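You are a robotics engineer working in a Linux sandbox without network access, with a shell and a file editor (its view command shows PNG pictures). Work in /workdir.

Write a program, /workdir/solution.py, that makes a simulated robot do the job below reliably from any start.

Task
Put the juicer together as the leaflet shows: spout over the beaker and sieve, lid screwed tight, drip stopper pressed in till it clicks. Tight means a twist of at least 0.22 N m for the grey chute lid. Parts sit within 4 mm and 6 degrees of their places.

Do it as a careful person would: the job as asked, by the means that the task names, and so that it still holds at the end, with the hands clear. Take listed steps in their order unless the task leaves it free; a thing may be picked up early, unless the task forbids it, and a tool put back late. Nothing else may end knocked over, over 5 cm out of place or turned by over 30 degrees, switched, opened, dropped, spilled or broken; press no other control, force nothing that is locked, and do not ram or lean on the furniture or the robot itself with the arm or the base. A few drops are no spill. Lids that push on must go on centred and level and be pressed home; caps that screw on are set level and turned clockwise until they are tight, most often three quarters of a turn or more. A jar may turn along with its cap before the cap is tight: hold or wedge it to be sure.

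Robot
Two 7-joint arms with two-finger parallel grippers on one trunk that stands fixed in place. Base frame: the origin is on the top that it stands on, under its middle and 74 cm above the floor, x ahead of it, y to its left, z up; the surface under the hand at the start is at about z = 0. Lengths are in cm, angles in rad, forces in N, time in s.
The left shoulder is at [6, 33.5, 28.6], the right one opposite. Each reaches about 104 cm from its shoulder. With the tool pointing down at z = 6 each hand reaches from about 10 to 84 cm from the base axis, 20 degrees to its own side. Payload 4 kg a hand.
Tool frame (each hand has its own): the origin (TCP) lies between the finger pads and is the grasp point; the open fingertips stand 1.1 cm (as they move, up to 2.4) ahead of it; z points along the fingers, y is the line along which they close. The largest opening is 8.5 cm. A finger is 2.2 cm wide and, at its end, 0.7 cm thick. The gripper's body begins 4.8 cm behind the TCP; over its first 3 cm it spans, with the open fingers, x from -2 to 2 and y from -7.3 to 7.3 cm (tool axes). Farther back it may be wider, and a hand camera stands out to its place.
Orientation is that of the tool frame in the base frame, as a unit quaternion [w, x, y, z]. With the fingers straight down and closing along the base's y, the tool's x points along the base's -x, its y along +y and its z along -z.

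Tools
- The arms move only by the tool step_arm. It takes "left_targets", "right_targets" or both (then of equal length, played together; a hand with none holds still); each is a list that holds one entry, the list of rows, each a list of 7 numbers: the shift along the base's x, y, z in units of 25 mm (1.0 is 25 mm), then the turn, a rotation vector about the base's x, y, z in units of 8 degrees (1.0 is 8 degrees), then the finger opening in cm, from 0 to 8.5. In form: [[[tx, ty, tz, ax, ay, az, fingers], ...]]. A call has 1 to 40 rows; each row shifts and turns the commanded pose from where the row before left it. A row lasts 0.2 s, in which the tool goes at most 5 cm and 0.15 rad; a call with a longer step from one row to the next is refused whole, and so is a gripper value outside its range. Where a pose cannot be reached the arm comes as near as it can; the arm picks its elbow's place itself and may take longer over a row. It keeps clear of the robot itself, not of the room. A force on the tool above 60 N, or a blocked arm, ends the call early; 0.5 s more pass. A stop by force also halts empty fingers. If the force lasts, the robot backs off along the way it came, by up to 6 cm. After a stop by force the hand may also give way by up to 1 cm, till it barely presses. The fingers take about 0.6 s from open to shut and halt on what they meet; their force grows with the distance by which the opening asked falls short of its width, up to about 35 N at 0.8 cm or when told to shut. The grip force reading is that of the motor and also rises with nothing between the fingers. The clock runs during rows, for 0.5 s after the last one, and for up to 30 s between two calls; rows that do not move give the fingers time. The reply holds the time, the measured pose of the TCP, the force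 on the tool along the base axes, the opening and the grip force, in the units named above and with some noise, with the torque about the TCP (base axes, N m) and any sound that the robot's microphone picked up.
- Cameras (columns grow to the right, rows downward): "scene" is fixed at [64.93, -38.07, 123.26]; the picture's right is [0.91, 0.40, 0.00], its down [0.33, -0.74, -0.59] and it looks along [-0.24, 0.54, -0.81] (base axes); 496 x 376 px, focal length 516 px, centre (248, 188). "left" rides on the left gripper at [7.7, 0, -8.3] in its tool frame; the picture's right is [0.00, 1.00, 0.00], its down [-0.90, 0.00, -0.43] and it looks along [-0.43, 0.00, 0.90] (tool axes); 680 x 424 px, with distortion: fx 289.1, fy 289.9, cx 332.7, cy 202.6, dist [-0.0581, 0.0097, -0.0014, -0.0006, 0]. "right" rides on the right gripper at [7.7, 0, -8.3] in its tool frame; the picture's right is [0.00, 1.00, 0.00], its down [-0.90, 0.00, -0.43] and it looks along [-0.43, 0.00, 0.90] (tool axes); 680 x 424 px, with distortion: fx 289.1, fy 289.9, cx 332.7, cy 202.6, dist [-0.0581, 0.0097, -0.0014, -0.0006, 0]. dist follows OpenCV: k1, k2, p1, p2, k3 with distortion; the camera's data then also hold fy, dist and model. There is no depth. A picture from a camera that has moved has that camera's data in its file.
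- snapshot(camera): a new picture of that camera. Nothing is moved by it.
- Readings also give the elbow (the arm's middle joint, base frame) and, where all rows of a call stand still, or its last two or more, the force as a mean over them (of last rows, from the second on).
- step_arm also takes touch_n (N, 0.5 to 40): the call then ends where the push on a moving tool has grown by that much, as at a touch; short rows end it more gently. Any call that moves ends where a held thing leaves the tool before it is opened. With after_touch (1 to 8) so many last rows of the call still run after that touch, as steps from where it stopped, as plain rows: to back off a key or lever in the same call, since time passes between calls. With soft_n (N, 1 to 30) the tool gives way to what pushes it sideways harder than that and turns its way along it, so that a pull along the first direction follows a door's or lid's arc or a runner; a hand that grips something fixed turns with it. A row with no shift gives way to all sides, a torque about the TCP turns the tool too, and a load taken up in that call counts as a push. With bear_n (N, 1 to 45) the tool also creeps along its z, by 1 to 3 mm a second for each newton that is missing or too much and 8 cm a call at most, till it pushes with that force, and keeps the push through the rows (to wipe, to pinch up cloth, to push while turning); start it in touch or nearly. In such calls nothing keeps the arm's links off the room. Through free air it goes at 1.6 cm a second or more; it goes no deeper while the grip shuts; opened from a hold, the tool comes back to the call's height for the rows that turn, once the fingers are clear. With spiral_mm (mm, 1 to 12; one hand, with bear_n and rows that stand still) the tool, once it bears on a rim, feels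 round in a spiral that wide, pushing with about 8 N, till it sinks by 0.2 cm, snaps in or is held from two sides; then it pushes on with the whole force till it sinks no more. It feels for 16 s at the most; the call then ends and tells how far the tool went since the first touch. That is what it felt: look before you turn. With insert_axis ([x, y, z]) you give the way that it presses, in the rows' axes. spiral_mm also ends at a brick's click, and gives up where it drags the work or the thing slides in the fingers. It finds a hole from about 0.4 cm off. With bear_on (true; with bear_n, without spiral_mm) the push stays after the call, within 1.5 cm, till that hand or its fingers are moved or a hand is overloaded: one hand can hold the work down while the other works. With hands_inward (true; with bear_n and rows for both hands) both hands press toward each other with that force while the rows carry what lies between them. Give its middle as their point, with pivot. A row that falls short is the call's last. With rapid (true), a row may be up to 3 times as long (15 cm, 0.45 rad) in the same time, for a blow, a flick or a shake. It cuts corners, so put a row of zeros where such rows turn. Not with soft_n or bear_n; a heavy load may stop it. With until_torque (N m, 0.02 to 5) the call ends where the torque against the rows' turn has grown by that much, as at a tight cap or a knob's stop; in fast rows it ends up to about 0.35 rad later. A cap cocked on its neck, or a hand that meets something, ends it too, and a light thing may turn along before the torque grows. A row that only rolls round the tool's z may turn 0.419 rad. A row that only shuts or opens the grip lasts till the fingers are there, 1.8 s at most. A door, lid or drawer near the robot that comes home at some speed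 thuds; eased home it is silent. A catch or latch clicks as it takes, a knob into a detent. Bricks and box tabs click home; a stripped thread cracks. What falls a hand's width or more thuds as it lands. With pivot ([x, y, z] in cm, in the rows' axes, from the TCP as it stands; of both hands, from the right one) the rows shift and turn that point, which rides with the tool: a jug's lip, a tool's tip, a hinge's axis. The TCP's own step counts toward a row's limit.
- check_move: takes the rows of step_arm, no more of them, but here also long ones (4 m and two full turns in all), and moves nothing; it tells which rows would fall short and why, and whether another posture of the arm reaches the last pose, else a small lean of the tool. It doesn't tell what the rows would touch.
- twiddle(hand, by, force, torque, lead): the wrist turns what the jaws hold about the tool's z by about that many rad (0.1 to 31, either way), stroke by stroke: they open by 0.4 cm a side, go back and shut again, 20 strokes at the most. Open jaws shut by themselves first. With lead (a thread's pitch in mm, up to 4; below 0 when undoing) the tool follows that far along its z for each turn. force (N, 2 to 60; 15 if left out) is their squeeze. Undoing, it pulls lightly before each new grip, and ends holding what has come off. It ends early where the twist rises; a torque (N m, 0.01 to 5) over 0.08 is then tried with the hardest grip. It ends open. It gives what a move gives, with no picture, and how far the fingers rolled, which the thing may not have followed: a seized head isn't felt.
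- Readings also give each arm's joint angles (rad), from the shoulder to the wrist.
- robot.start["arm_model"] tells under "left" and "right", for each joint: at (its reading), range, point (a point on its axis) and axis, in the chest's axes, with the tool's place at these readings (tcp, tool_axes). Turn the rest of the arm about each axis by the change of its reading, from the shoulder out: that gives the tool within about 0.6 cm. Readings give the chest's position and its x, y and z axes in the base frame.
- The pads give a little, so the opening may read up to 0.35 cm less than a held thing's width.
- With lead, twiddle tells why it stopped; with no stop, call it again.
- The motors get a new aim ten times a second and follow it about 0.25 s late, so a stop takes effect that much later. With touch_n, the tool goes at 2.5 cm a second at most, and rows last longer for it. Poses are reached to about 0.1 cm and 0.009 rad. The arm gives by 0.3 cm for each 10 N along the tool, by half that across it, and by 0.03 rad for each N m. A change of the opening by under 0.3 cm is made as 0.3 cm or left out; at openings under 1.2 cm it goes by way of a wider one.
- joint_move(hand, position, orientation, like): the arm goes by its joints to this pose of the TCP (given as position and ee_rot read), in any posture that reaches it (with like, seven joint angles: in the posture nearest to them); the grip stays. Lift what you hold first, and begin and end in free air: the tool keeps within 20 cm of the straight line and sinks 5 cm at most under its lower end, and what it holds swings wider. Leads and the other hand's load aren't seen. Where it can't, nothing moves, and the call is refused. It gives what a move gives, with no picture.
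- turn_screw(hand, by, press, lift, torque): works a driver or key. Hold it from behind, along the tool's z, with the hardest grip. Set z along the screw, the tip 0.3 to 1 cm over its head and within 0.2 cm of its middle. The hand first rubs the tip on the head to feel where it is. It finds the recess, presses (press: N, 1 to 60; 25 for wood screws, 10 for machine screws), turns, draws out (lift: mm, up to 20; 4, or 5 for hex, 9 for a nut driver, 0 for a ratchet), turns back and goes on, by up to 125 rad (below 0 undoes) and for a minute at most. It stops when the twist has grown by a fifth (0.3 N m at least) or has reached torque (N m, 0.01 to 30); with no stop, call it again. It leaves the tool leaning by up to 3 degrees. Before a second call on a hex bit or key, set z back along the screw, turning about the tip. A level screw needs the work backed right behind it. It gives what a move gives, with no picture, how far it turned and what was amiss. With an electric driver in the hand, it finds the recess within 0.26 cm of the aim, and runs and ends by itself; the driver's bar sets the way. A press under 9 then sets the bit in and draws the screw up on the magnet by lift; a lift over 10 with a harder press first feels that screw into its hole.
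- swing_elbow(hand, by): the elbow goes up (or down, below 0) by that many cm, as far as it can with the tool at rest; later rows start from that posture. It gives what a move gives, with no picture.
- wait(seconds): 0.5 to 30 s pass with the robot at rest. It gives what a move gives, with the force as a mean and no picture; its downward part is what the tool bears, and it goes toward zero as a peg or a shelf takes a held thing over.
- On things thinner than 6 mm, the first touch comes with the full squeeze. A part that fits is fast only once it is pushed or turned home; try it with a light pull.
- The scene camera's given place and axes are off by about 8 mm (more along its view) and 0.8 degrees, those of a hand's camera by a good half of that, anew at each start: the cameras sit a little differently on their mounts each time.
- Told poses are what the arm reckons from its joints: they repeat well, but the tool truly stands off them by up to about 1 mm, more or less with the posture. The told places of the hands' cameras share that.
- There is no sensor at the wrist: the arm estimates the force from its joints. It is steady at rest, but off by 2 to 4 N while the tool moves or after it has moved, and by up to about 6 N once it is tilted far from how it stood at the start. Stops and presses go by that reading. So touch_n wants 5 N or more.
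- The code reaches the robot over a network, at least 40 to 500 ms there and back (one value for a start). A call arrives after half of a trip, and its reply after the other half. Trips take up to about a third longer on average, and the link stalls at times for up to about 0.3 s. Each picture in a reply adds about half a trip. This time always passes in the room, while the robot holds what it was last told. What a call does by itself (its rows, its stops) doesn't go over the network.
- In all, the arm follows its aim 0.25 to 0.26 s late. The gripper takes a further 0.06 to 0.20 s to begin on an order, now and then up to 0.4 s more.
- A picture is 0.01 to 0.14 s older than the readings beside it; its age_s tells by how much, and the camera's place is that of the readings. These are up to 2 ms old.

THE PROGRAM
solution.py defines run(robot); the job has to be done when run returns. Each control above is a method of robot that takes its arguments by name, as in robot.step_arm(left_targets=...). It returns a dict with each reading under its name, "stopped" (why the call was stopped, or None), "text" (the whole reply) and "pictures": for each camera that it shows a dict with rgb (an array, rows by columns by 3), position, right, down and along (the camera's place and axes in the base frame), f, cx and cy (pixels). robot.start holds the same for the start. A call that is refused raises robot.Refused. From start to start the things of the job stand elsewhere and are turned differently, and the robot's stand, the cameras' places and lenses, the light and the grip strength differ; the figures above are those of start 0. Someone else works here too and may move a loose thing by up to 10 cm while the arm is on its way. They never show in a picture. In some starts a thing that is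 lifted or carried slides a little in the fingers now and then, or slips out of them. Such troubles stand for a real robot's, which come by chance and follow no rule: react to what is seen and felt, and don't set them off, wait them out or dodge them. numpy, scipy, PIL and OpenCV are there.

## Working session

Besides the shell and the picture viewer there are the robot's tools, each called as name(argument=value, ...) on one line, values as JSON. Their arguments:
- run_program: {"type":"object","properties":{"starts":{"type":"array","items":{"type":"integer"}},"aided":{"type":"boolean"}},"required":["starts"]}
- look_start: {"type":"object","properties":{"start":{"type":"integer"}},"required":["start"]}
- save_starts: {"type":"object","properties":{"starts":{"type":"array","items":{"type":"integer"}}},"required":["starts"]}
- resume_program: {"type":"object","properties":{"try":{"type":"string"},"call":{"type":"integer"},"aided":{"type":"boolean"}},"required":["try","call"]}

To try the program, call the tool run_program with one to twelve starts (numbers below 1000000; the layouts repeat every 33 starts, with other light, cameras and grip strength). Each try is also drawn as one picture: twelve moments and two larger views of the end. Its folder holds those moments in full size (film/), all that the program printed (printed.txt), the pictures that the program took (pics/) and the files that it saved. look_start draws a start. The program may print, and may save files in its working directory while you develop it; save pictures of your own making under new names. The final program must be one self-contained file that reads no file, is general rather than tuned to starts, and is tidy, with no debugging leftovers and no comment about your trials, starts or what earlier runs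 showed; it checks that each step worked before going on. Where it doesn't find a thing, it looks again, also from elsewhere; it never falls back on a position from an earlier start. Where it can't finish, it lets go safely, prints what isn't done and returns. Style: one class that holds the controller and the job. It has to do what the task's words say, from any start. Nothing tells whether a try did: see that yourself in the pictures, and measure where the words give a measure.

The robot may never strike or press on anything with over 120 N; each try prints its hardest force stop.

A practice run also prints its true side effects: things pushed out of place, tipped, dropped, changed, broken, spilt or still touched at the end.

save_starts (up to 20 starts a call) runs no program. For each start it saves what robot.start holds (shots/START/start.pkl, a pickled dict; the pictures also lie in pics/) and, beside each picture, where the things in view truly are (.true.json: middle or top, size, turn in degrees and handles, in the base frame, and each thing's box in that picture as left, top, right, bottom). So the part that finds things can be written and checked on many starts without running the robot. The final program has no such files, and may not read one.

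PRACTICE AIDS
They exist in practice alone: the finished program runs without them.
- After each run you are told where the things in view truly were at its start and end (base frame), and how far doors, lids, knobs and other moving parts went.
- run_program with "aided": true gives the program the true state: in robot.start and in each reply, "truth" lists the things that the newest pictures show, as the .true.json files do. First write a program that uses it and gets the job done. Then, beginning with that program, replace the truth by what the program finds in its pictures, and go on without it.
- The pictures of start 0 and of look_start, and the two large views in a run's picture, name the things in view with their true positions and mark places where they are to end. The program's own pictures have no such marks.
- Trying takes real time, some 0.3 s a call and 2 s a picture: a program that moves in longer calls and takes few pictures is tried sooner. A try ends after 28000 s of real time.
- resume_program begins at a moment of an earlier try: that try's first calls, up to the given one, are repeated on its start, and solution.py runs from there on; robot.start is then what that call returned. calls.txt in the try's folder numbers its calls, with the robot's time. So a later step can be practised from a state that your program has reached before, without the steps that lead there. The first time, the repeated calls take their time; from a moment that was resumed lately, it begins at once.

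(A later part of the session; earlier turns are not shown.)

```bash
cd /workdir; cat dev/geom.py dev/vis.py
```

```text
import itertools
import math
from types import SimpleNamespace as Record

import cv2
import numpy as np
from scipy.spatial.transform import Rotation

UP = np.array([0.0, 0.0, 1.0])


# ---------------------------------------------------------------- poses

def turn(vector):
    return Rotation.from_rotvec(vector).as_matrix()


def rotvec(matrix):
    return Rotation.from_matrix(matrix[:3, :3]).as_rotvec()


def pose(position, rotation=None):
    out = np.eye(4)
    out[:3, 3] = position
    if rotation is not None:
        out[:3, :3] = rotation
    return out


def upright(position, yaw=0.0):
    return pose(position, turn(UP * math.radians(yaw)))


def inverse(frame):
    return pose(-frame[:3, 3] @ frame[:3, :3], frame[:3, :3].T)


def apply(frame, points):
    return np.asarray(points, float) @ frame[:3, :3].T + frame[:3, 3]


def nudged(frame, step):
    """The frame shifted by step[:3] and turned by step[3:], both in its own axes."""
    return frame @ pose(step[:3], turn(step[3:6]))


def shifted(frame, shift):
    return pose(frame[:3, 3] + shift, frame[:3, :3])


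def unit(vectors):
    return vectors / (np.linalg.norm(vectors, axis=-1, keepdims=True) + 1e-12)


def yaw_of(frame):
    return math.degrees(math.atan2(frame[1, 0] - frame[0, 1], frame[0, 0] + frame[1, 1]))


def tilt_of(frame):
    return math.degrees(math.acos(min(1.0, max(-1.0, frame[2, 2]))))


def wrapped(angle):
    return (angle + 180.0) % 360.0 - 180.0


# ---------------------------------------------------------------- shapes

def make_shape(lathes=(), boxes=(), step=0.3):
    """A solid of turned profiles (x, y, closed loop of (r, z)) and boxes, with its edges sampled."""
    cones, edges = [], []
    for x, y, loop in lathes:
        loop = np.array(loop, float)
        sides = unit(np.roll(loop, -1, 0) - loop)
        for i, (r, z) in enumerate(loop):
            r1, z1 = loop[(i + 1) % len(loop)]
            if max(r, r1) > 0:
                cones.append((x, y, r, z, r1, z1 + 1e-3 * (z1 == z)))
            if r > 0:
                count = max(20, int(2 * math.pi * r / step))
                angle = np.arange(count) * 2 * math.pi / count
                out = np.stack([np.cos(angle), np.sin(angle), 0 * angle], 1)
                normals = [dz * out - dr * UP for dr, dz in (sides[i - 1], sides[i])]
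                edges.append(np.stack([out * r + (x, y, z), np.cross(UP, out), *normals], 1))
    axes = np.eye(3)
    for box in np.reshape(boxes, (-1, 3, 2)):
        for a, b, c in ((0, 1, 2), (1, 2, 0), (2, 0, 1)):
            count = max(2, int((box[a, 1] - box[a, 0]) / step * 1.5))
            run = np.linspace(*box[a], count + 2)[1:-1, None] * axes[a]
            for i, j in ((0, 0), (0, 1), (1, 0), (1, 1)):
                points = run + box[b, i] * axes[b] + box[c, j] * axes[c]
                edges.append(np.stack(np.broadcast_arrays(
                    points, axes[a], axes[b] * (2 * i - 1), axes[c] * (2 * j - 1)), 1))
    edges = np.concatenate(edges)
    low, high = edges[:, 0].min(0), edges[:, 0].max(0)
    return Record(cones=np.reshape(cones, (-1, 6)), boxes=np.reshape(boxes, (-1, 3, 2)), edges=edges,
                  middle=(low + high) / 2, reach=np.linalg.norm(high - low) / 2, top=high[2], step=step,
                  is_round=not len(boxes))


def first_hit(shape, origins, rays):
    """How far along each ray the shape is met (inf where it is missed), in the shape's frame."""
    best = np.full(len(rays), np.inf)
    origins = np.broadcast_to(origins, rays.shape)
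    near = np.linalg.norm(np.cross(shape.middle - origins, rays), axis=1) < shape.reach
    o, d = origins[near, None], rays[near, None]
    found = np.full(len(o), np.inf)
    with np.errstate(divide="ignore", invalid="ignore"):
        if len(shape.cones):
            x, y, r0, z0, r1, z1 = shape.cones.T
            slope = (r1 - r0) / (z1 - z0)
            ox, oy, radius, grow = o[..., 0] - x, o[..., 1] - y, r0 + slope * (o[..., 2] - z0), slope * d[..., 2]
            a = d[..., 0] ** 2 + d[..., 1] ** 2 - grow ** 2
            b = ox * d[..., 0] + oy * d[..., 1] - radius * grow
            root = np.sqrt(b * b - a * (ox * ox + oy * oy - radius * radius))
            for t in ((-b - root) / a, (-b + root) / a):
                along = (o[..., 2] + t * d[..., 2] - z0) / (z1 - z0)
                found = np.minimum(found, np.where((t > 0) & (along >= 0) & (along <= 1), t, np.inf).min(1))
        if len(shape.boxes):
            t = (shape.boxes - o[..., None]) / d[..., None]
            enter, leave = t.min(3).max(2), t.max(3).min(2)
            found = np.minimum(found, np.where((enter < leave) & (leave > 0), np.maximum(enter, 0), np.inf).min(1))
    best[near] = found
    return best


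def outline(shape, eye):
    """Points and tangents of the edges that an eye sees, and which of them are contours."""
    points, tangents, first, second = shape.edges.transpose(1, 0, 2)
    sees_first, sees_second = ((eye - points) * first).sum(1) > 0, ((eye - points) * second).sum(1) > 0
    contour = sees_first != sees_second
    keep = contour | (sees_first & ((first * second).sum(1) < 0.6))
    points, tangents, contour = [points[keep]], [tangents[keep]], [contour[keep]]
    for x, y, r0, z0, r1, z1 in shape.cones:
        count = int(math.hypot(r1 - r0, z1 - z0) / shape.step * 1.5)
        cosine = (r0 - (r1 - r0) / (z1 - z0) * (z0 - eye[2])) / (math.hypot(eye[0] - x, eye[1] - y) + 1e-9)
        if count and abs(cosine) < 0.95:
            for side in (-1, 1):
                angle = math.atan2(eye[1] - y, eye[0] - x) + side * math.acos(cosine)
                out = np.array([math.cos(angle), math.sin(angle), 0.0])
                start, run = out * r0 + (x, y, z0), out * (r1 - r0) + UP * (z1 - z0)
                points.append(start + np.linspace(0, 1, count + 2)[1:-1, None] * run)
                tangents.append(np.tile(unit(run), (count, 1)))
                contour.append(np.ones(count, bool))
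    points, tangents, contour = map(np.concatenate, (points, tangents, contour))
    rays = unit(eye - points)
    lifted = points + 0.06 * rays
    free = np.isinf(first_hit(shape, lifted, rays))
    return points[free], tangents[free], contour[free]


# ---------------------------------------------------------------- pictures

CHANCE = 0.25


def fingertip(opening):
    """How far the fingertips stand ahead of the TCP."""
    return 5.715 * math.sqrt(1 - (opening / 11.43 - 0.085) ** 2) - 3.25


def gripper_boxes(opening):
    """Fingers, links, body and camera as boxes in the tool frame."""
    inner, tip = opening / 2, fingertip(opening)
    finger = [(1.1, inner, inner + 0.75, tip - 0.7, tip),
              (1.1, inner, inner + 1.45, tip - 4.2, tip - 0.7),
              (1.9, inner, inner + 3.1, tip - 5.8, tip - 4.2),
              (1.9, 0.5, 5.0 + inner / 2, -7.0, tip - 5.8),
              (1.9, 0.5, 7.3, -10.0, -7.0)]
    boxes = [(-x, x, *sorted((side * y0, side * y1)), z0, z1) for x, y0, y1, z0, z1 in finger for side in (-1, 1)]
    return boxes + [(-2.0, 2.0, -4.0, 4.0, -8.0, -4.8), (-6.0, 4.5, -4.5, 4.5, -26.0, -8.0)]


def make_view(picture, tool, opening):
    rgb = picture["rgb"].astype(np.float32)
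    axes = Rotation.from_matrix(np.array([picture[k] for k in ("right", "down", "along")]).T).as_matrix()
    return Record(rgb=rgb, smooth=cv2.GaussianBlur(rgb, (0, 0), 0.7), told=pose(picture["position"], axes),
                  focal=np.array([picture["f"], picture.get("fy", picture["f"])]),
                  centre=np.array([picture["cx"], picture["cy"]]), dist=picture.get("dist", np.zeros(5)),
                  tool=tool, hand=make_shape(boxes=gripper_boxes(opening), step=9.0), edges=None)


def project(view, points):
    """Pixels of points given in the camera's frame."""
    depth = np.maximum(points[..., 2], 0.5)
    x, y = points[..., 0] / depth, points[..., 1] / depth
    k1, k2, p1, p2, k3 = view.dist
    r2 = np.minimum(x * x + y * y, 4.0)
    radial = 1 + r2 * (k1 + r2 * (k2 + r2 * k3))
    return np.stack([x * radial + 2 * p1 * x * y + p2 * (r2 + 2 * x * x),
                     y * radial + p1 * (r2 + 2 * y * y) + 2 * p2 * x * y], -1) * view.focal + view.centre


def within(view, pixels, margin=5):
    return ((pixels > margin) & (pixels < np.array(view.rgb.shape[1::-1]) - margin)).all(-1)


def sample(image, pixels, mode=cv2.INTER_LINEAR):
    pixels = pixels.astype(np.float32)
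    return cv2.remap(image, pixels[..., 0], pixels[..., 1], mode, borderMode=cv2.BORDER_REPLICATE)


def unhidden(points, eye, blockers):
    """Which points an eye sees past the blockers, each a (shape, frame)."""
    free = np.ones(len(points), bool)
    for shape, frame in blockers:
        back = inverse(frame)
        origin = apply(back, eye)
        rays = apply(back, points) - origin
        length = np.linalg.norm(rays, axis=1)
        free &= first_hit(shape, origin, rays / length[:, None]) > length - 0.15
    return free


def seen_outline(view, camera, shape, frame, blockers):
    """The shape's visible edge points (own frame), their pixels and their normals in the picture."""
    points, tangents, contour = outline(shape, apply(inverse(frame), camera[:3, 3]))
    local = inverse(camera) @ frame
    pixels = project(view, apply(local, points))
    keep = within(view, pixels) & unhidden(apply(frame, points), camera[:3, 3], [(view.hand, view.tool)] + blockers)
    along = unit(project(view, apply(local, points + 0.01 * tangents)) - pixels)
    return points[keep], pixels[keep], along[keep, ::-1] * (1, -1), contour[keep]


def edge_offsets(view, pixels, normals, width, count=5):
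    """The strongest edges along each normal: their offsets in pixels and strengths from 0 to 1."""
    steps = np.arange(-width - 1.5, width + 1.6, 0.5)
    line = pixels[:, None] + steps[:, None] * normals[:, None]
    along = normals[:, None, ::-1] * (1, -1)
    colour = sum(sample(view.smooth, line + k * along, cv2.INTER_CUBIC) for k in (-1.3, 0, 1.3)) / 3
    colour = np.sqrt(np.maximum(colour, 0) + 12) * 22
    slope = np.linalg.norm(colour[:, 2:] - colour[:, :-2], axis=2)
    before, here, after = slope[:, :-2], slope[:, 1:-1], slope[:, 2:]
    strength = np.where((here > before) & (here >= after), here ** 2 / (here ** 2 + 36), 0)
    offset = steps[2:-2] + 0.25 * np.clip((before - after) / (before - 2 * here + after - 1e-6), -1, 1)
    order = np.argsort(-strength, 1)[:, :count]
    return np.take_along_axis(offset, order, 1), np.take_along_axis(strength, order, 1)


def fit(scene, sigma, spreads=(4, 2.5, 1.5, 1.0, 0.7), start=None):
    """Fits unknowns with the given prior spread so that modelled edges lie on pictured ones.

    scene(x) lists (view, camera, shape, frame, blockers). Returns x and each entry's share of matched contour.
    """
    sigma = np.asarray(sigma, float)
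    x = np.zeros(len(sigma)) if start is None else np.array(start, float)
    shares = np.zeros(len(scene(x)))
    for spread in spreads:
        trials = [scene(x + 1e-4 * step) for step in np.eye(len(x))]
        rows = []
        for i, (view, camera, shape, frame, blockers) in enumerate(scene(x)):
            points, pixels, normals, contour = seen_outline(view, camera, shape, frame, blockers)
            if len(points) < 12:
                continue
            moved = [project(view, apply(inverse(t[i][1]) @ t[i][3], points)) for t in trials]
            slopes = ((np.array(moved) - pixels) * normals).sum(2).T / 1e-4
            weights = np.where(contour, 1.0, 0.6) * min(1.0, 60 / len(points))
            rows.append((slopes, *edge_offsets(view, pixels, normals, 2 + 2.5 * spread), weights,
                         np.full(len(points), i), contour))
        if not rows:
            break
        slopes, offsets, strengths, weights, owner, contour = map(np.concatenate, zip(*rows))
        step = np.zeros(len(x))
        for _ in range(8):
            votes = strengths * np.exp(-0.5 * ((offsets - (slopes @ step)[:, None]) / spread) ** 2)
            votes *= (weights / (votes.sum(1) + 0.3) / max(spread, 0.7) ** 2)[:, None]
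            normal = slopes.T @ (slopes * votes.sum(1)[:, None]) + np.diag(sigma ** -2)
            step = np.linalg.solve(normal, slopes.T @ (votes * offsets).sum(1) - x / sigma ** 2)
        x += step
        matched = (strengths * np.exp(-0.5 * ((offsets - (slopes @ step)[:, None]) / 0.9) ** 2)).max(1)
        shares = np.bincount(owner, matched * contour, len(shares)) / (np.bincount(owner, contour, len(shares)) + 1e-9)
    return x, shares
```

```bash
cd /workdir; cat dev/search.py dev/parts.py dev/arm.py
```

```text
def tones(rgb):
    """Colours as logarithms: red over green, blue over green, and brightness."""
    logs = np.log(np.maximum(rgb, 0) + 12.0)
    return np.stack([logs[..., 0] - logs[..., 1], logs[..., 2] - logs[..., 1], logs.mean(-1)], -1)


def likeness(seen, colour):
    """From 0 to 1, how like the colour the white-balanced tones are."""
    spread = 0.07 + 0.25 * math.hypot(*colour[:2]) + 0.02 * colour[2] ** 2
    return np.exp(-0.5 * (((seen - colour) / (spread, spread, 0.55)) ** 2).sum(-1))


def surface(shape, eye):
    """Up to 40 points spread over the side of the shape that an eye sees."""
    ahead = unit(shape.middle - eye)
    side = unit(np.cross(ahead, (0.3, 0.5, 0.1)))
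    grid = np.mgrid[-1:1:15j, -1:1:15j].reshape(2, -1).T * shape.reach * 0.8
    rays = unit(shape.middle + grid @ (side, np.cross(ahead, side)) - eye)
    hits = first_hit(shape, eye, rays)
    met = np.isfinite(hits)
    return thinned(eye + rays[met] * hits[met, None], 40)


def thinned(items, count):
    return items[np.linspace(0, len(items) - 1, min(len(items), count)).astype(int)]


def edge_map(view):
    """For eight directions, how clearly each pixel lies on an edge across that direction."""
    if view.edges is None:
        colour = np.sqrt(np.maximum(view.smooth, 0) + 12) * 22
        across, down = (cv2.Sobel(colour, -1, *order, scale=0.125) for order in ((1, 0), (0, 1)))
        slopes = np.array([np.linalg.norm(across * math.cos(a) + down * math.sin(a), axis=2)
                           for a in np.arange(8) * math.pi / 8])
        clear = np.maximum(slopes - np.roll(slopes, 4, 0), 0) ** 2
        view.edges = np.array([cv2.GaussianBlur(cv2.dilate(x, None), (0, 0), 0.7) for x in clear / (clear + 25)])
        view.edges[:, blind(view)] = CHANCE
    return view.edges


def blind(view):
    """The pixels that show nothing of the room: the gripper and the picture's border."""
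    height, width = view.rgb.shape[:2]
    pixels = np.mgrid[0:height:4, 0:width:4][::-1].transpose(1, 2, 0) + 1.5
    lens = np.array([(view.focal[0], 0, view.centre[0]), (0, view.focal[1], view.centre[1]), (0, 0, 1)])
    flat = cv2.undistortPoints(pixels.reshape(-1, 1, 2), lens, np.array(view.dist, float))[:, 0]
    local = inverse(view.tool) @ view.told
    hits = first_hit(view.hand, local[:3, 3], unit(np.c_[flat, np.ones(len(flat))]) @ local[:3, :3].T)
    mask = cv2.resize(np.uint8(np.isfinite(hits)).reshape(pixels.shape[:2]), (width, height)) > 0
    mask[[0, -1]] = mask[:, [0, -1]] = True
    return mask


def pixels_of(view, local, points):
    """Row and column of each point in each of the poses, which are given in the camera's frame."""
    pixels = project(view, np.float32(points @ local[:, :3, :3].transpose(0, 2, 1) + local[:, None, :3, 3]))
    return tuple(np.clip(np.round(pixels[..., ::-1]), 0, np.array(view.rgb.shape[:2]) - 1).astype(int).transpose(2, 0, 1))


def match(view, camera, shape, frames):
    """How well the outline lies on pictured edges in each of these poses, which must be much alike."""
    local = inverse(camera) @ frames
    middle = local[len(local) // 2]
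    points, tangents, contour = (thinned(items, 130) for items in outline(shape, inverse(middle)[:3, 3]))
    weights = np.where(contour, 1.0, 0.5)
    along = project(view, apply(middle, points + 0.01 * tangents)) - project(view, apply(middle, points))
    layer = (np.round(np.arctan2(along[:, 1], along[:, 0]) * 8 / math.pi).astype(int) + 4) % 8
    return edge_map(view)[(layer, *pixels_of(view, local, points))] @ weights / weights.sum()


def overlap(one, other):
    """Whether one (shape, frame) stands over the other."""
    for (shape, frame), (below, place) in ((one, other), (other, one)):
        back = inverse(place)
        points = apply(back, apply(frame, thinned(shape.edges[:, 0], 80)) + 40 * UP)
        if np.isfinite(first_hit(below, points, np.tile(-back[:3, 2], (len(points), 1)))).mean() > 0.25:
            return True
    return False


def standing_poses(shape):
    return [upright((0, 0, 0), yaw) for yaw in range(0, 1 if shape.is_round else 360, 24)]


def cocked_poses(shape):
    """The shape upright, and tilted about its middle to all sides."""
    tilts = [np.zeros(3)] + [apply(upright((0, 0, 0), yaw), (tilt, 0, 0))
                             for tilt, step in ((0.22, 60), (0.45, 36)) for yaw in range(0, 360, step)]
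    return [pose(shape.middle, turn(tilt)) @ pose(-shape.middle) for tilt in tilts]


def resting_poses(shape):
    """The ways in which the shape can stand or lie on a level top at height 0, its middle over the origin."""
    points, poses = shape.edges[:, 0] - shape.middle, []
    for around in (0,) if shape.is_round else (0, 90):
        turns = [turn((0, a, 0)) @ turn(UP * math.radians(around)) for a in np.radians(np.arange(360))]
        heights = np.array([-(points @ rotation[2]).min() for rotation in turns])
        for a in range(1, 180) if around else range(181):
            if heights[a] <= heights[np.arange(a - 6, a + 7)].min():
                resting = pose(UP * heights[a] - turns[a] @ shape.middle, turns[a])
                yaws = (0,) if shape.is_round and a in (0, 180) else range(0, 360, 20)
                poses += [upright((0, 0, 0), yaw) @ resting for yaw in yaws]
    return poses


def candidates(views, shape, colour, poses, centres, step, count=6):
    """The likeliest places of a shape in any of the poses, within 3 cm of the centres.

    views: (view, camera, white-balanced tones) each.
    """
    side = np.arange(-round(3 / step), round(3 / step) + 1) * step
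    offsets = np.array([(x, y, 0) for x in side for y in side])
    paints = [np.where(blind(view), 0.0, likeness(seen, colour)) for view, _, seen in views]
    found = []
    for centre in centres:
        watching = [(view, camera, paint) for (view, camera, _), paint in zip(views, paints)
                    if within(view, project(view, apply(inverse(camera), centre)), -15)]
        for frame in poses if watching else ():
            frames = np.tile(shifted(frame, centre), (len(offsets), 1, 1))
            frames[:, :3, 3] += offsets
            shares = []
            for view, camera, paint in watching:
                points = surface(shape, apply(inverse(shifted(frame, centre)), camera[:3, 3]))
                shares.append(paint[pixels_of(view, inverse(camera) @ frames, points)].sum(1) / max(1, len(points)))
            if np.max(shares) < 0.15:
                break
            scores = sum((match(view, camera, shape, frames) - CHANCE) * np.sqrt(share)
                         for (view, camera, _), share in zip(watching, shares)) / math.sqrt(len(watching))
            found.append((scores.max(), frames[scores.argmax()]))
    best = []
    for _, frame in sorted(found, key=lambda entry: -entry[0]):
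        near = [np.linalg.norm(apply(frame, shape.middle) - apply(other, shape.middle)) < 1.5 for other in best]
        alike = [np.linalg.norm(rotvec(inverse(other) @ frame)) < 0.6 for other in best]
        if len(best) < count and sum(near) < 3 and not np.logical_and(near, alike).any():
            best.append(frame)
    return best


# ---------------------------------------------------------------- the juicer

def ring(inner, outer, low, high):
    return [(inner, low), (outer, low), (outer, high), (inner, high)]


def turned(*loops, step=0.3):
    return make_shape([(0, 0, loop) for loop in loops], step=step)


TUMBLER = turned([(0, 0), (2.58, 0), (2.9, 8.4), (2.69, 8.4), (2.42, 0.4), (0, 0.4)])

# Each shape has its origin in the middle of its foot; the spout and the beaker's ring lie toward -y.
SHAPES = {
    "base": make_shape(
        [(0, 0, [(0, 0), (6, 0), (6, 1.5), (5.65, 9.4), (5.5, 9.8), (5.1, 10), (0.5, 10), (0.5, 14.47),
                 (0.38, 14.6), (0, 14.6)]),
         (0, -10, ring(2.74, 3.14, 0.5, 1.02)), (0, 10, ring(2.74, 3.14, 0.5, 1.02))],
        [(-3.6, 3.6, 3.12, 3.6, 10, 10.62), (-3.6, 3.6, -3.6, -3.12, 10, 10.62),
         (3.12, 3.6, -3.6, 3.6, 10, 10.62), (-3.6, -3.12, -3.6, 3.6, 10, 10.62)]),
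    "beaker": TUMBLER,
    "cup": TUMBLER,
    "sieve": turned([(0, 0), (2.05, 0), (2.35, 1.75), (2.95, 1.75), (2.95, 2.9), (2.65, 2.9), (2.65, 2.08),
                     (2.12, 2.08), (1.85, 0.1), (0, 0.1)]),
    "bowl": make_shape(
        [(0, 0, [(0.555, 0.8), (5.4, 0.8), (5.4, 6), (5.13, 6), (4.99, 5.84), (5, 1.17), (1.1, 1.17), (1.1, 2.2),
                 (0.555, 2.2)]),
         (0, -8.6, ring(0.42, 0.845, 2.4, 3.34))],
        [(-0.97, 0.97, -9.65, -5.2, 1.3, 2.36), (-1.68, 1.68, 5.1, 8.0, 1.3, 3.33),
         (-1.68, 1.68, 8.6, 9.05, 1.3, 3.33), (1.22, 1.68, 8.0, 8.6, 1.3, 3.33), (-1.68, -1.22, 8.0, 8.6, 1.3, 3.33),
         (1.4, 1.68, 9.05, 10, 1.3, 2.9), (-1.68, -1.4, 9.05, 10, 1.3, 2.9)]),
    "gate": make_shape(boxes=[(-1.285, 1.285, -0.57, 0.57, 2.05, 3.55), (-1.13, 1.13, -0.21, 0.21, 0, 2.05)],
                       step=0.2),
    "stopper": turned([(0, 0), (0.38, 0), (0.38, 0.9), (0.85, 0.9), (0.85, 2.15), (0.78, 2.33), (0.6, 2.4), (0, 2.4)],
                      step=0.15),
    "seal": turned([(1.17, 0), (1.8, 0), (1.8, 1.28), (1.26, 1.28), (1.15, 1.15)], step=0.2),
    "wiper": turned(ring(4.42, 4.88, 4.8, 6), ring(4.42, 4.88, 0, 0.5)),
    "basket": turned([(1.9, 0), (3.25, 0), (4.05, 5), (4.23, 5), (4.24, 7), (3.82, 7), (3.82, 5), (3.03, 0.4),
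                      (1.9, 0.3)]),
    "auger": turned([(0, 0), (1.98, 0), (1.98, 0.5), (2.34, 1), (2.34, 1.8), (1.8, 3.2), (1.2, 3.78), (0.8, 3.78),
                     (0.8, 5.66), (0.68, 5.8), (0, 5.8)], step=0.2),
    "lid": turned([(5.55, 0), (5.85, 0), (5.85, 3.6), (2.3, 3.6), (2.3, 8), (1.88, 8), (1.88, 3.3), (5.55, 3.3)]),
    "hopper": turned([(2.45, 0), (2.7, 0), (2.7, 1.5), (4.3, 3.1), (4.3, 4.2), (4.05, 4.2), (4.05, 3.3), (2.42, 1.52),
                      (1.87, 1.5), (1.87, 1.25), (2.45, 1.25)]),
    "pusher": turned([(0, 0), (1.72, 0), (1.72, 4.6), (2.25, 4.6), (2.25, 5), (1.4, 5), (1.4, 8.45), (1.3, 8.7),
                      (1.05, 8.8), (0, 8.8)], step=0.25),
}


def part(host, seat, entry, width, tip, wall=0.0, spins=24, leans=(0,), play=0.25, spare=None, stands=True):
    """A step of the leaflet.

    host, seat: what the part goes on, and where; entry: how far above the seat it first meets the host;
    width, tip: the gripped width and the fingertips' height on the part; wall: the radius of a pinched wall;
    spins: in how many turns about its axis it is the same; leans: the tool's usual leans, in degrees;
    play: how far above the seat it may be let go; spare: width and tip of a crosswise grip, for when it lies;
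    stands: whether it stays upright without a holder.
    """
    return Record(**locals())


LEAFLET = {
    "cup": part("base", (0, 10, 0.58), 0.5, 5.8, 6.9, leans=(0, 10, -10, 20, -20), spare=(5.6, 4.6)),
    "beaker": part("base", (0, -10, 0.58), 0.5, 5.8, 6.9, leans=(0, 10, -10, 20, -20), spare=(5.6, 4.6)),
    "sieve": part("beaker", (0, 0, 6.65), 1.75, 5.9, 1.6, leans=(0, 10, -10, 20, -20)),
    "bowl": part("base", (0, 0, 10), 4.6, 0.52, 3.9, wall=5.14, spins=1),
    "gate": part("bowl", (0, 8.3, 1.6), 1.75, 1.2, 2.2, spins=2, leans=(0, 10, -10), spare=(2.57, 1.9), stands=False),
    "stopper": part("bowl", (0, -8.6, 2.47), 0.9, 1.7, 1.1, play=0.6, spare=(1.7, 0.75), stands=False),
    "seal": part("bowl", (0, 0, 1.17), 1.0, 3.6, 0.6, leans=(4, -4), play=0.4),
    "wiper": part("bowl", (0, 0, 1.17), 4.85, 0.6, 5.0, wall=4.58),
    "basket": part("bowl", (0, 0, 1.17), 6.0, 0.59, 6.1, wall=3.955),
    "auger": part("bowl", (0, 0, 2.45), 2.2, 1.6, 4.1, play=0.8, spare=(4.68, 0.5)),
    "lid": part("bowl", (0, 0, 5.2), 2.0, 4.6, 5.9, play=0.65),
    "hopper": part("lid", (0, 0, 6.75), 1.25, 0.4, 3.3, wall=4.1, play=0.6),
    "pusher": part("hopper", (0, 0, -3.1), 4.6, 2.8, 6.9, play=0.8, spare=(2.8, 5.9)),
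}

# Tones, as against the middle tone of the room.
COLOURS = {
    "base": (0.08, -0.07, 0.0), "beaker": (0.72, -0.85, -0.8), "cup": (0.04, 0.08, -1.65), "sieve": (0.05, 0.01, 0.0),
    "bowl": (0.0, 0.04, -0.14), "gate": (0.18, -0.8, -0.2), "stopper": (0.55, -0.6, -0.2), "seal": (0.82, -0.06, -0.4),
    "wiper": (-0.38, -0.45, -0.45), "basket": (0.06, 0.01, -0.8), "auger": (0.39, -0.33, -0.62),
    "lid": (0.01, 0.03, 0.0), "hopper": (0.09, -0.09, 0.18), "pusher": (0.06, 0.01, -1.0),
}


# ---------------------------------------------------------------- the arm

DOWN = np.diag([-1.0, 1.0, -1.0])
SHOULDER = np.array([6.0, 33.5, 28.6])
UPPER_ARM, FOREARM, WRIST = 42.1, 31.4, 31.0
LENS, SIGHT = np.array([7.7, 0.0, -8.3]), np.array([-0.43, 0.0, 0.903])
PARKED = pose((35, -25, 35), DOWN)
BOARD = 0.9
TILES = np.array([(x, y, BOARD) for x in range(11, 52, 6) for y in range(-13, 86, 6)])
SLIDES = np.array([(x, 0, z, 0, pitch, 0) for x in np.arange(-8, 9) * 0.14 for z in np.arange(-8, 9) * 0.14
                   for pitch in np.arange(-5, 6) * 0.05])


def tool_axes(yaw, lean=0.0):
    return turn(UP * math.radians(yaw)) @ turn([0, math.radians(lean), 0]) @ DOWN


def tips_at(point, axes, opening):
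    """The tool pose that has the fingertips at the point."""
    return pose(point, axes) @ pose(-UP * fingertip(opening))


def viewpoint(target, distance, yaw, lean):
    """The tool pose from which its camera looks at the target."""
    axes = tool_axes(yaw, lean)
    return pose(np.asarray(target) - axes @ (LENS + distance * SIGHT), axes)


def bearing(point):
    return math.degrees(math.atan2(point[1] - SHOULDER[1], point[0] - SHOULDER[0]))


def posture(tool):
    """With the left elbow up: the wrist's distance from the shoulder, and its bend and roll in degrees."""
    out = apply(tool, -UP * WRIST) - SHOULDER
    reach, side = np.linalg.norm(out), unit(np.cross(UP, out))
    cosine = (reach ** 2 + FOREARM ** 2 - UPPER_ARM ** 2) / (2 * reach * FOREARM)
    forearm = turn(side * math.acos(np.clip(cosine, -1, 1))) @ unit(out)
    hinge = np.cross(forearm, tool[:3, 2])
    hinge = hinge * math.copysign(1, hinge @ side) + 0.3 * side
    roll = math.degrees(math.atan2(hinge @ tool[:3, 0], hinge @ tool[:3, 1]))
    return reach, math.degrees(math.acos(np.clip(forearm @ tool[:3, 2], -1, 1))), (roll + 25) % 360 - 25


def arc(start, goal, roll):
    """Tool poses that swing the wrist round the shoulder to the goal and keep its roll within range."""
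    wrists = np.array([apply(frame, -UP * WRIST) for frame in (start, goal)])
    yaws = [yaw_of(frame[:3, :3] @ DOWN) for frame in (start, goal)]
    ends = np.array([np.r_[np.linalg.norm((wrist - SHOULDER)[:2]), bearing(wrist), wrist[2], yaw,
                           rotvec(tool_axes(yaw).T @ frame[:3, :3])]
                     for wrist, yaw, frame in zip(wrists, yaws, (start, goal))])
    rough = yaws[0] + ends[1, 1] - ends[0, 1] + roll - posture(goal)[2]
    ends[1, 3] = rough + wrapped(yaws[1] - rough)
    change = ends[1] - ends[0]
    count = math.ceil(max(0.1, np.linalg.norm((goal - start)[:3, 3]) / 6, abs(change[3]) / 16,
                          np.linalg.norm(change[4:]) / 0.2))
    path = []
    for radius, angle, height, yaw, *lean in np.linspace(*ends, count + 1):
        wrist = apply(upright((*SHOULDER[:2], 0), angle), (radius, 0, height))
        path.append(pose(wrist, tool_axes(yaw) @ turn(lean)) @ pose(UP * WRIST))
    return path


def step_between(frame, other):
    """The shift in cm and the turn in rad from one pose to the other, in the base's axes."""
    return np.r_[(other - frame)[:3, 3], rotvec(other[:3, :3] @ frame[:3, :3].T)]


def row_of(step, opening):
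    return [float(x) for x in (*step[:3] / 2.5, *np.degrees(step[3:]) / 8, opening)]


def box_gaps(points, boxes):
    """Each point's distance from the nearest box, below 0 inside."""
    beyond = np.maximum(boxes[..., 0] - points[:, None], points[:, None] - boxes[..., 1])
    return (np.linalg.norm(np.maximum(beyond, 0), axis=2) + np.minimum(beyond.max(2), 0)).min(1)


def strain(tool, opening, obstacles):
    """How awkward a pose of the left hand is, by its joints and by the clouds of points that it comes near."""
    reach, bend, roll = posture(tool)
    total = ((roll - 160) / 110) ** 6 + ((roll - 170) / 150) ** 2
    boxes = np.reshape(gripper_boxes(opening) + [(4.5, 10.5, -2.5, 2.5, -12, -6)], (-1, 3, 2))
    corners = apply(tool, np.vstack([boxes[:, (0, 1, 2), corner] for corner in np.ndindex(2, 2, 2)]))
    excesses = ((25.8 - reach) * 2, reach - 68, (bend - 112) / 4,
                13 - np.linalg.norm((apply(tool, (8, 0, -9)) - SHOULDER)[:2]),
                np.minimum(10 - corners[:, 0], 28 - corners[:, 2]).max(),
                (BOARD + 0.2 - corners[:, 2].min()) * 12)
    total += np.exp(np.minimum(excesses, 20)).sum()
    boxes[:, 2, 0] = -40
    back = inverse(tool)
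    for points in obstacles:
        local = apply(back, points)
        local = local[(np.abs(local[:, :2]) < 13).all(1) & (local[:, 2] < 5)]
        if len(local):
            total += 10 * math.exp(-box_gaps(local, boxes).min() / 0.3)
    return total


def holds(name, lying):
    """The ways to take a part: the tool's pose in the part's frame, the width and a penalty."""
    step = LEAFLET[name]
    places = [(step.width, step.tip, around) for around in (range(0, 360, 90) if step.spins == 1 else (0,))]
    leans, pads = step.leans, [(0.0, 1.1)]
    if lying:
        places += [(*step.spare, 90)] if step.spare else []
        leans = range(-30, 31, 10) if step.wall else range(-70, 71, 10)
        pads += [] if step.wall else [(0.0, 0.55), (0.55, 0.55), (-0.55, 0.55)]
    for (width, tip, around), lean, (off, deep) in itertools.product(places, leans, pads):
        for side in (0, 180) if step.wall else (0,):
            pivot = upright((0, 0, 0), around) @ pose((0, step.wall, tip + 1.1), tool_axes(side, lean))
            penalty = (lean / (80 if lying else 20)) ** 2 + lean / 100 * (not lying) + abs(off) + 1.1 - deep
            yield Record(tool=pivot @ pose((off, 0, deep - fingertip(width))), width=width, penalty=penalty,
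                         gap=min(8.5, width + 1.6))
```

```bash
cd /workdir; cat dev/dbg2.py dev/tools.py; ls runs
```

```text
import pickle, time, builtins, traceback
np.set_printoptions(precision=3, suppress=True, linewidth=200)
LOG = []
def log(*a):
    if not LOG: LOG.append(open('log.txt', 'a'))
    builtins.print(*a, file=LOG[0], flush=True)
def print(*a):
    log('>>>', *a)
    if 'in place' not in str(a[0]): builtins.print(*a)
TRUE = dict(beaker='orange beaker', cup='black pulp cup', sieve='white sieve', bowl='grey juicing bowl', seal='red seal', wiper='green wiper ring', basket='strainer basket', auger='brown auger', hopper='cream hopper', pusher='black pusher', gate='yellow pulp gate', lid='grey chute lid', stopper='orange drip stopper', base='juicer base')
def fmt(F): return '%s tilt %.0f yaw %.0f' % (F[:3, 3].round(2), tilt_of(F), yaw_of(F))
class Spy:
    def __init__(s, r): s.r = r; s.start = r.start; s.Refused = r.Refused; s.n = 0; s.last = r.start; s.job = None; s.c0 = 0; s.truth = {t['name']: t for t in r.start.get('truth') or []}; s.stamp = {}
    def true(s, n):
        t = s.truth.get(TRUE[n])
        return 'TRUE@%s %s yaw %s tilt %s z %s' % (s.stamp.get(TRUE[n]), t['centre'], t['yaw'], t['tilt'], t['foot_top_z']) if t else ''
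    def inhand(s, n, fresh):
        t = s.truth.get(TRUE[n])
        if not t: return ''
        c = apply(inverse(s.job.tool()), t['centre'])
        if fresh: s.c0 = c
        d = c - s.c0
        est = apply(s.job.tool() @ s.job.grip, (0, 0.1 * (n == 'bowl'), t['size'][2] / 2))
        return 'true %s tilt %d err %s%s' % (d.round(2), t['tilt'], (est - t['centre']).round(2), ' MOVED' * bool(np.linalg.norm(d) > 0.22))
    def __getattr__(s, k):
        def call(**kw):
            s.n += 1
            o = getattr(s.r, k)(**kw)
            for t in o.get('truth') or []: s.truth[t['name']] = t; s.stamp[t['name']] = s.n
            if k == 'snapshot':
                cam = kw['camera']; p = dict(o['pictures'][cam]); j = s.job
                p['tool'] = j.tool(cam); p['opening'] = min(8.5, s.last[cam + '_opening'])
                p['truth'] = o.get('truth'); p['camera'] = cam
                p['state'] = {a: b for a, b in vars(j).items() if a not in ('robot', 'reading')}
                p['rgb'] = cv2.imencode('.png', p['rgb'])[1]
                pickle.dump(p, open('v%03d.pkl' % s.n, 'wb'))
                log('  [%d] snap %s' % (s.n, cam))
            elif 'time' in o and k != 'check_move':
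                s.last = o; h = 'right' if 'right_targets' in kw or kw.get('hand') == 'right' else 'left'
                R = Rotation.from_quat(np.roll(o[h + '_ee_rot'], -1)).as_matrix() @ DOWN
                extra = [l for l in o['text'].split('\n') if not l.startswith(('time', 'left', 'right_', 'right joints', 'chest', 'stopped in'))]
                log('  [%d] %.0fs %s%s %s' % (s.n, o['time'], h[0], '' if k == 'step_arm' else k, {a: b for a, b in kw.items() if 'targets' not in a and a != 'hand'} or ''), o[h + '_position'], 'yaw %.1f tilt %.1f' % (yaw_of(R), tilt_of(R)), 'F', o[h + '_ft_force'], 'g', o[h + '_opening'], o[h + '_finger_force'], 'j4 %.2f j6 %.2f j7 %.2f' % tuple(o[h + '_joint angles'][i] for i in (3, 5, 6)), (o['stopped'] or '')[:150], extra or '')
            else:
                log('  [%d] %s %s' % (s.n, k, o['text']))
            return o
        return call
class Dev(Job):
    drops = {}
    quiet = False
    def refine(s, views, name, frame, *a):
        F, sh = Job.refine(s, views, name, frame, *a)
        if not Dev.quiet: log('   fit', name, 'moved', (F - frame)[:3, 3].round(2), fmt(F), sh.round(2))
        return F, sh
    def guesses(s, views, name, *a, **k):
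        Dev.quiet = True; t = time.time(); G = Job.guesses(s, views, name, *a, **k); Dev.quiet = False
        log('   guesses', name, '%.0fs' % (time.time() - t), ' | '.join('%.2f %s t%.0f' % (g[0], apply(g[2], SHAPES[name].middle).round(1), tilt_of(g[2])) for g in sorted(G, key=lambda g: -g[0])[:4]), s.robot.true(name))
        return G
    def sense_grip(s, fresh=False):
        before = s.known_grip; v = Job.sense_grip(s, fresh); d = step_between(before, s.grip)
        c = apply(s.grip, SHAPES[s.held].middle) - apply(before, SHAPES[s.held].middle)
        log('   grip', s.held, c.round(2), np.degrees(d[3:]).round(1), 'SLID' * (s.known_grip is not before and not fresh), 'above %.2f' % s.above_seat(s.held), s.robot.inhand(s.held, fresh))
        return v
    def plan(s, name, target):
        a, b, h = Job.plan(s, name, target); o = s.obstacles(name)
        log(name, 'plan', 'w', h.width, 'pen %.2f' % h.penalty, 'take %.2f' % strain(a @ h.tool, h.gap, o), fmt(a @ h.tool @ pose((0, 0, 0), DOWN)), 'put %.2f' % strain(b @ h.tool, h.width + .8, o), fmt(b @ h.tool @ pose((0, 0, 0), DOWN)))
        return a, b, h
    def is_seated(s, name, play):
        ok = Job.is_seated(s, name, play); e = inverse(s.seat(name)) @ s.where[name]
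        if np.linalg.norm(e[:3, 3]) < 6: log('   RESULT', name, ok, fmt(e), s.robot.true(name))
        return ok
    def travel(s, goal, jaws=None):
        if s.held in Dev.drops:
            f = Dev.drops.pop(s.held); follow = s.follow
            def dropping(path, **k):
                del s.follow
                n = max(2, int(len(path) * f)); follow(path[:n]); log('   DROP', s.held, fmt(s.where[s.held]))
                follow([shifted(path[n - 1], (path[min(n, len(path) - 1)] - path[n - 1])[:3, 3] * 0.3)], jaws=min(8.5, s.hold.width + 1.0), rest=2)
                s.lose(s.held, 'dropped on purpose')
            s.follow = dropping
        Job.travel(s, goal, jaws)
def restore(job, path):
    vars(job).update(pickle.load(open('/workdir/runs/' + path, 'rb'))['state'])
def run(robot):
    spy = Spy(robot); job = Dev(spy); spy.job = job
    try: exec(SCRIPT)
    except Exception: builtins.print(traceback.format_exc()[-1500:])
    log('END', *['\n  %s %s' % (n, spy.true(n)) for n in LEAFLET])
import pickle, glob, sys
for f in ('geom','vis'): exec(open(f'/workdir/dev/{f}.py').read())
def qpose(p,q): return pose(p,Rotation.from_quat([q[1],q[2],q[3],q[0]]).as_matrix())
def loadv(f,h='left'):
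    p=pickle.load(open(f,'rb')); v=make_view(p,qpose(p[h+'_position'],p[h+'_ee_rot']),p[h+'_opening']); v.name=f.split('/')[-1][:-4]; v.raw=p; return v
def tile(v,camera,items,size=480,blockers=[],label=''):
    U=[];C=[]
    for sh,F in items:
        P,uv,n,con=seen_outline(v,camera,sh,F,blockers); U.append(uv); C.append(con)
    uv=np.concatenate(U); con=np.concatenate(C)
    if len(uv)<3: return cv2.resize(np.uint8(v.rgb[:,:,::-1]),(size,size))
    m=(uv.min(0)+uv.max(0))/2; k=size/((uv.max(0)-uv.min(0)).max()*1.1+6)
    M=np.array([[k,0,size/2-k*m[0]],[0,k,size/2-k*m[1]]])
    im=cv2.warpAffine(np.uint8(v.rgb[:,:,::-1]),M,(size,size),flags=cv2.INTER_CUBIC)
    for q,cc in zip(uv@M[:,:2].T+M[:,2],con): cv2.circle(im,tuple(int(round(a*16)) for a in q),13,(255,0,255) if cc else (255,200,0),-1,cv2.LINE_AA,4)
    cv2.putText(im,'%s %s %.1fpx/cm'%(getattr(v,'name',''),label,abs(k)*289/np.linalg.norm(camera[:3,3]-apply(items[0][1],items[0][0].middle))),(3,12),0,.45,(0,255,255)); return im
def sheet(t,cols,out='/workdir/pics/a.png'):
    t=list(t)
    while len(t)%cols: t.append(t[0]*0)
    cv2.imwrite(out,np.vstack([np.hstack(t[i:i+cols]) for i in range(0,len(t),cols)]))
np.set_printoptions(precision=3,suppress=True,linewidth=170)
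a_=math.radians(25.5)
LENS=pose((7.644,-.061,-8.3),np.array([[0,1,0],[-math.cos(a_),0,-math.sin(a_)],[-math.sin(a_),0,math.cos(a_)]]).T)
def loadv(f,h='left',g=8.5):
    p=pickle.load(open(f,'rb')); v=make_view(p,None,p.get('opening',g)); v.tool=p['tool'] if 'tool' in p else v.told@inverse(LENS); v.name=f.split('/')[-1][:-4]; v.raw=p; return v
exec(open('/workdir/dev/parts.py').read())
def loadv(f,g=8.5):
    p=pickle.load(open(f,'rb'))
    if p['rgb'].ndim<3: p['rgb']=cv2.imdecode(p['rgb'],1)
    v=make_view(p,None,p.get('opening',g)); v.tool=p['tool'] if 'tool' in p else v.told@inverse(LENS); v.name=f.split('/')[-1][:-4]; v.raw=p
    v.state=p.get('state'); v.cam=nudged(v.told,v.state['mount']) if v.state else v.told
    return v
def crop(v,point,size=480,half=3.0,cam=None):
    cam=v.cam if cam is None else cam
    l=apply(inverse(cam),point); m=project(v,l); k=size/(2*half*289/l[2])
    M=np.array([[k,0,size/2-k*m[0]],[0,k,size/2-k*m[1]]])
    im=cv2.warpAffine(np.uint8(v.rgb[:,:,::-1]),M,(size,size),flags=cv2.INTER_CUBIC)
    cv2.putText(im,v.name,(3,12),0,.45,(0,255,255)); return im,M
def over(v,im,M,shape,F,blockers=[],cam=None,col=None):
    P,uv,n,con=seen_outline(v,v.cam if cam is None else cam,shape,F,blockers)
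    for q,cc in zip(uv@M[:,:2].T+M[:,2],con): cv2.circle(im,tuple(int(round(a*16)) for a in q),13,col or ((255,0,255) if cc else (255,200,0)),-1,cv2.LINE_AA,4)
    return im
002_start1
004_start21
005_start21
006_start0
007_start21
008_start21
009_start21
010_start21
011_start0
011_start21
012_start0
013_start0
014_start0
015_start0
016_start101
016_start102
016_start103
016_start104
016_start105
016_start106
016_start107
016_start108
017_start103
018_start103
019_start111
019_start112
020_start113
020_start114
020_start115
020_start116
020_start117
020_start118
```

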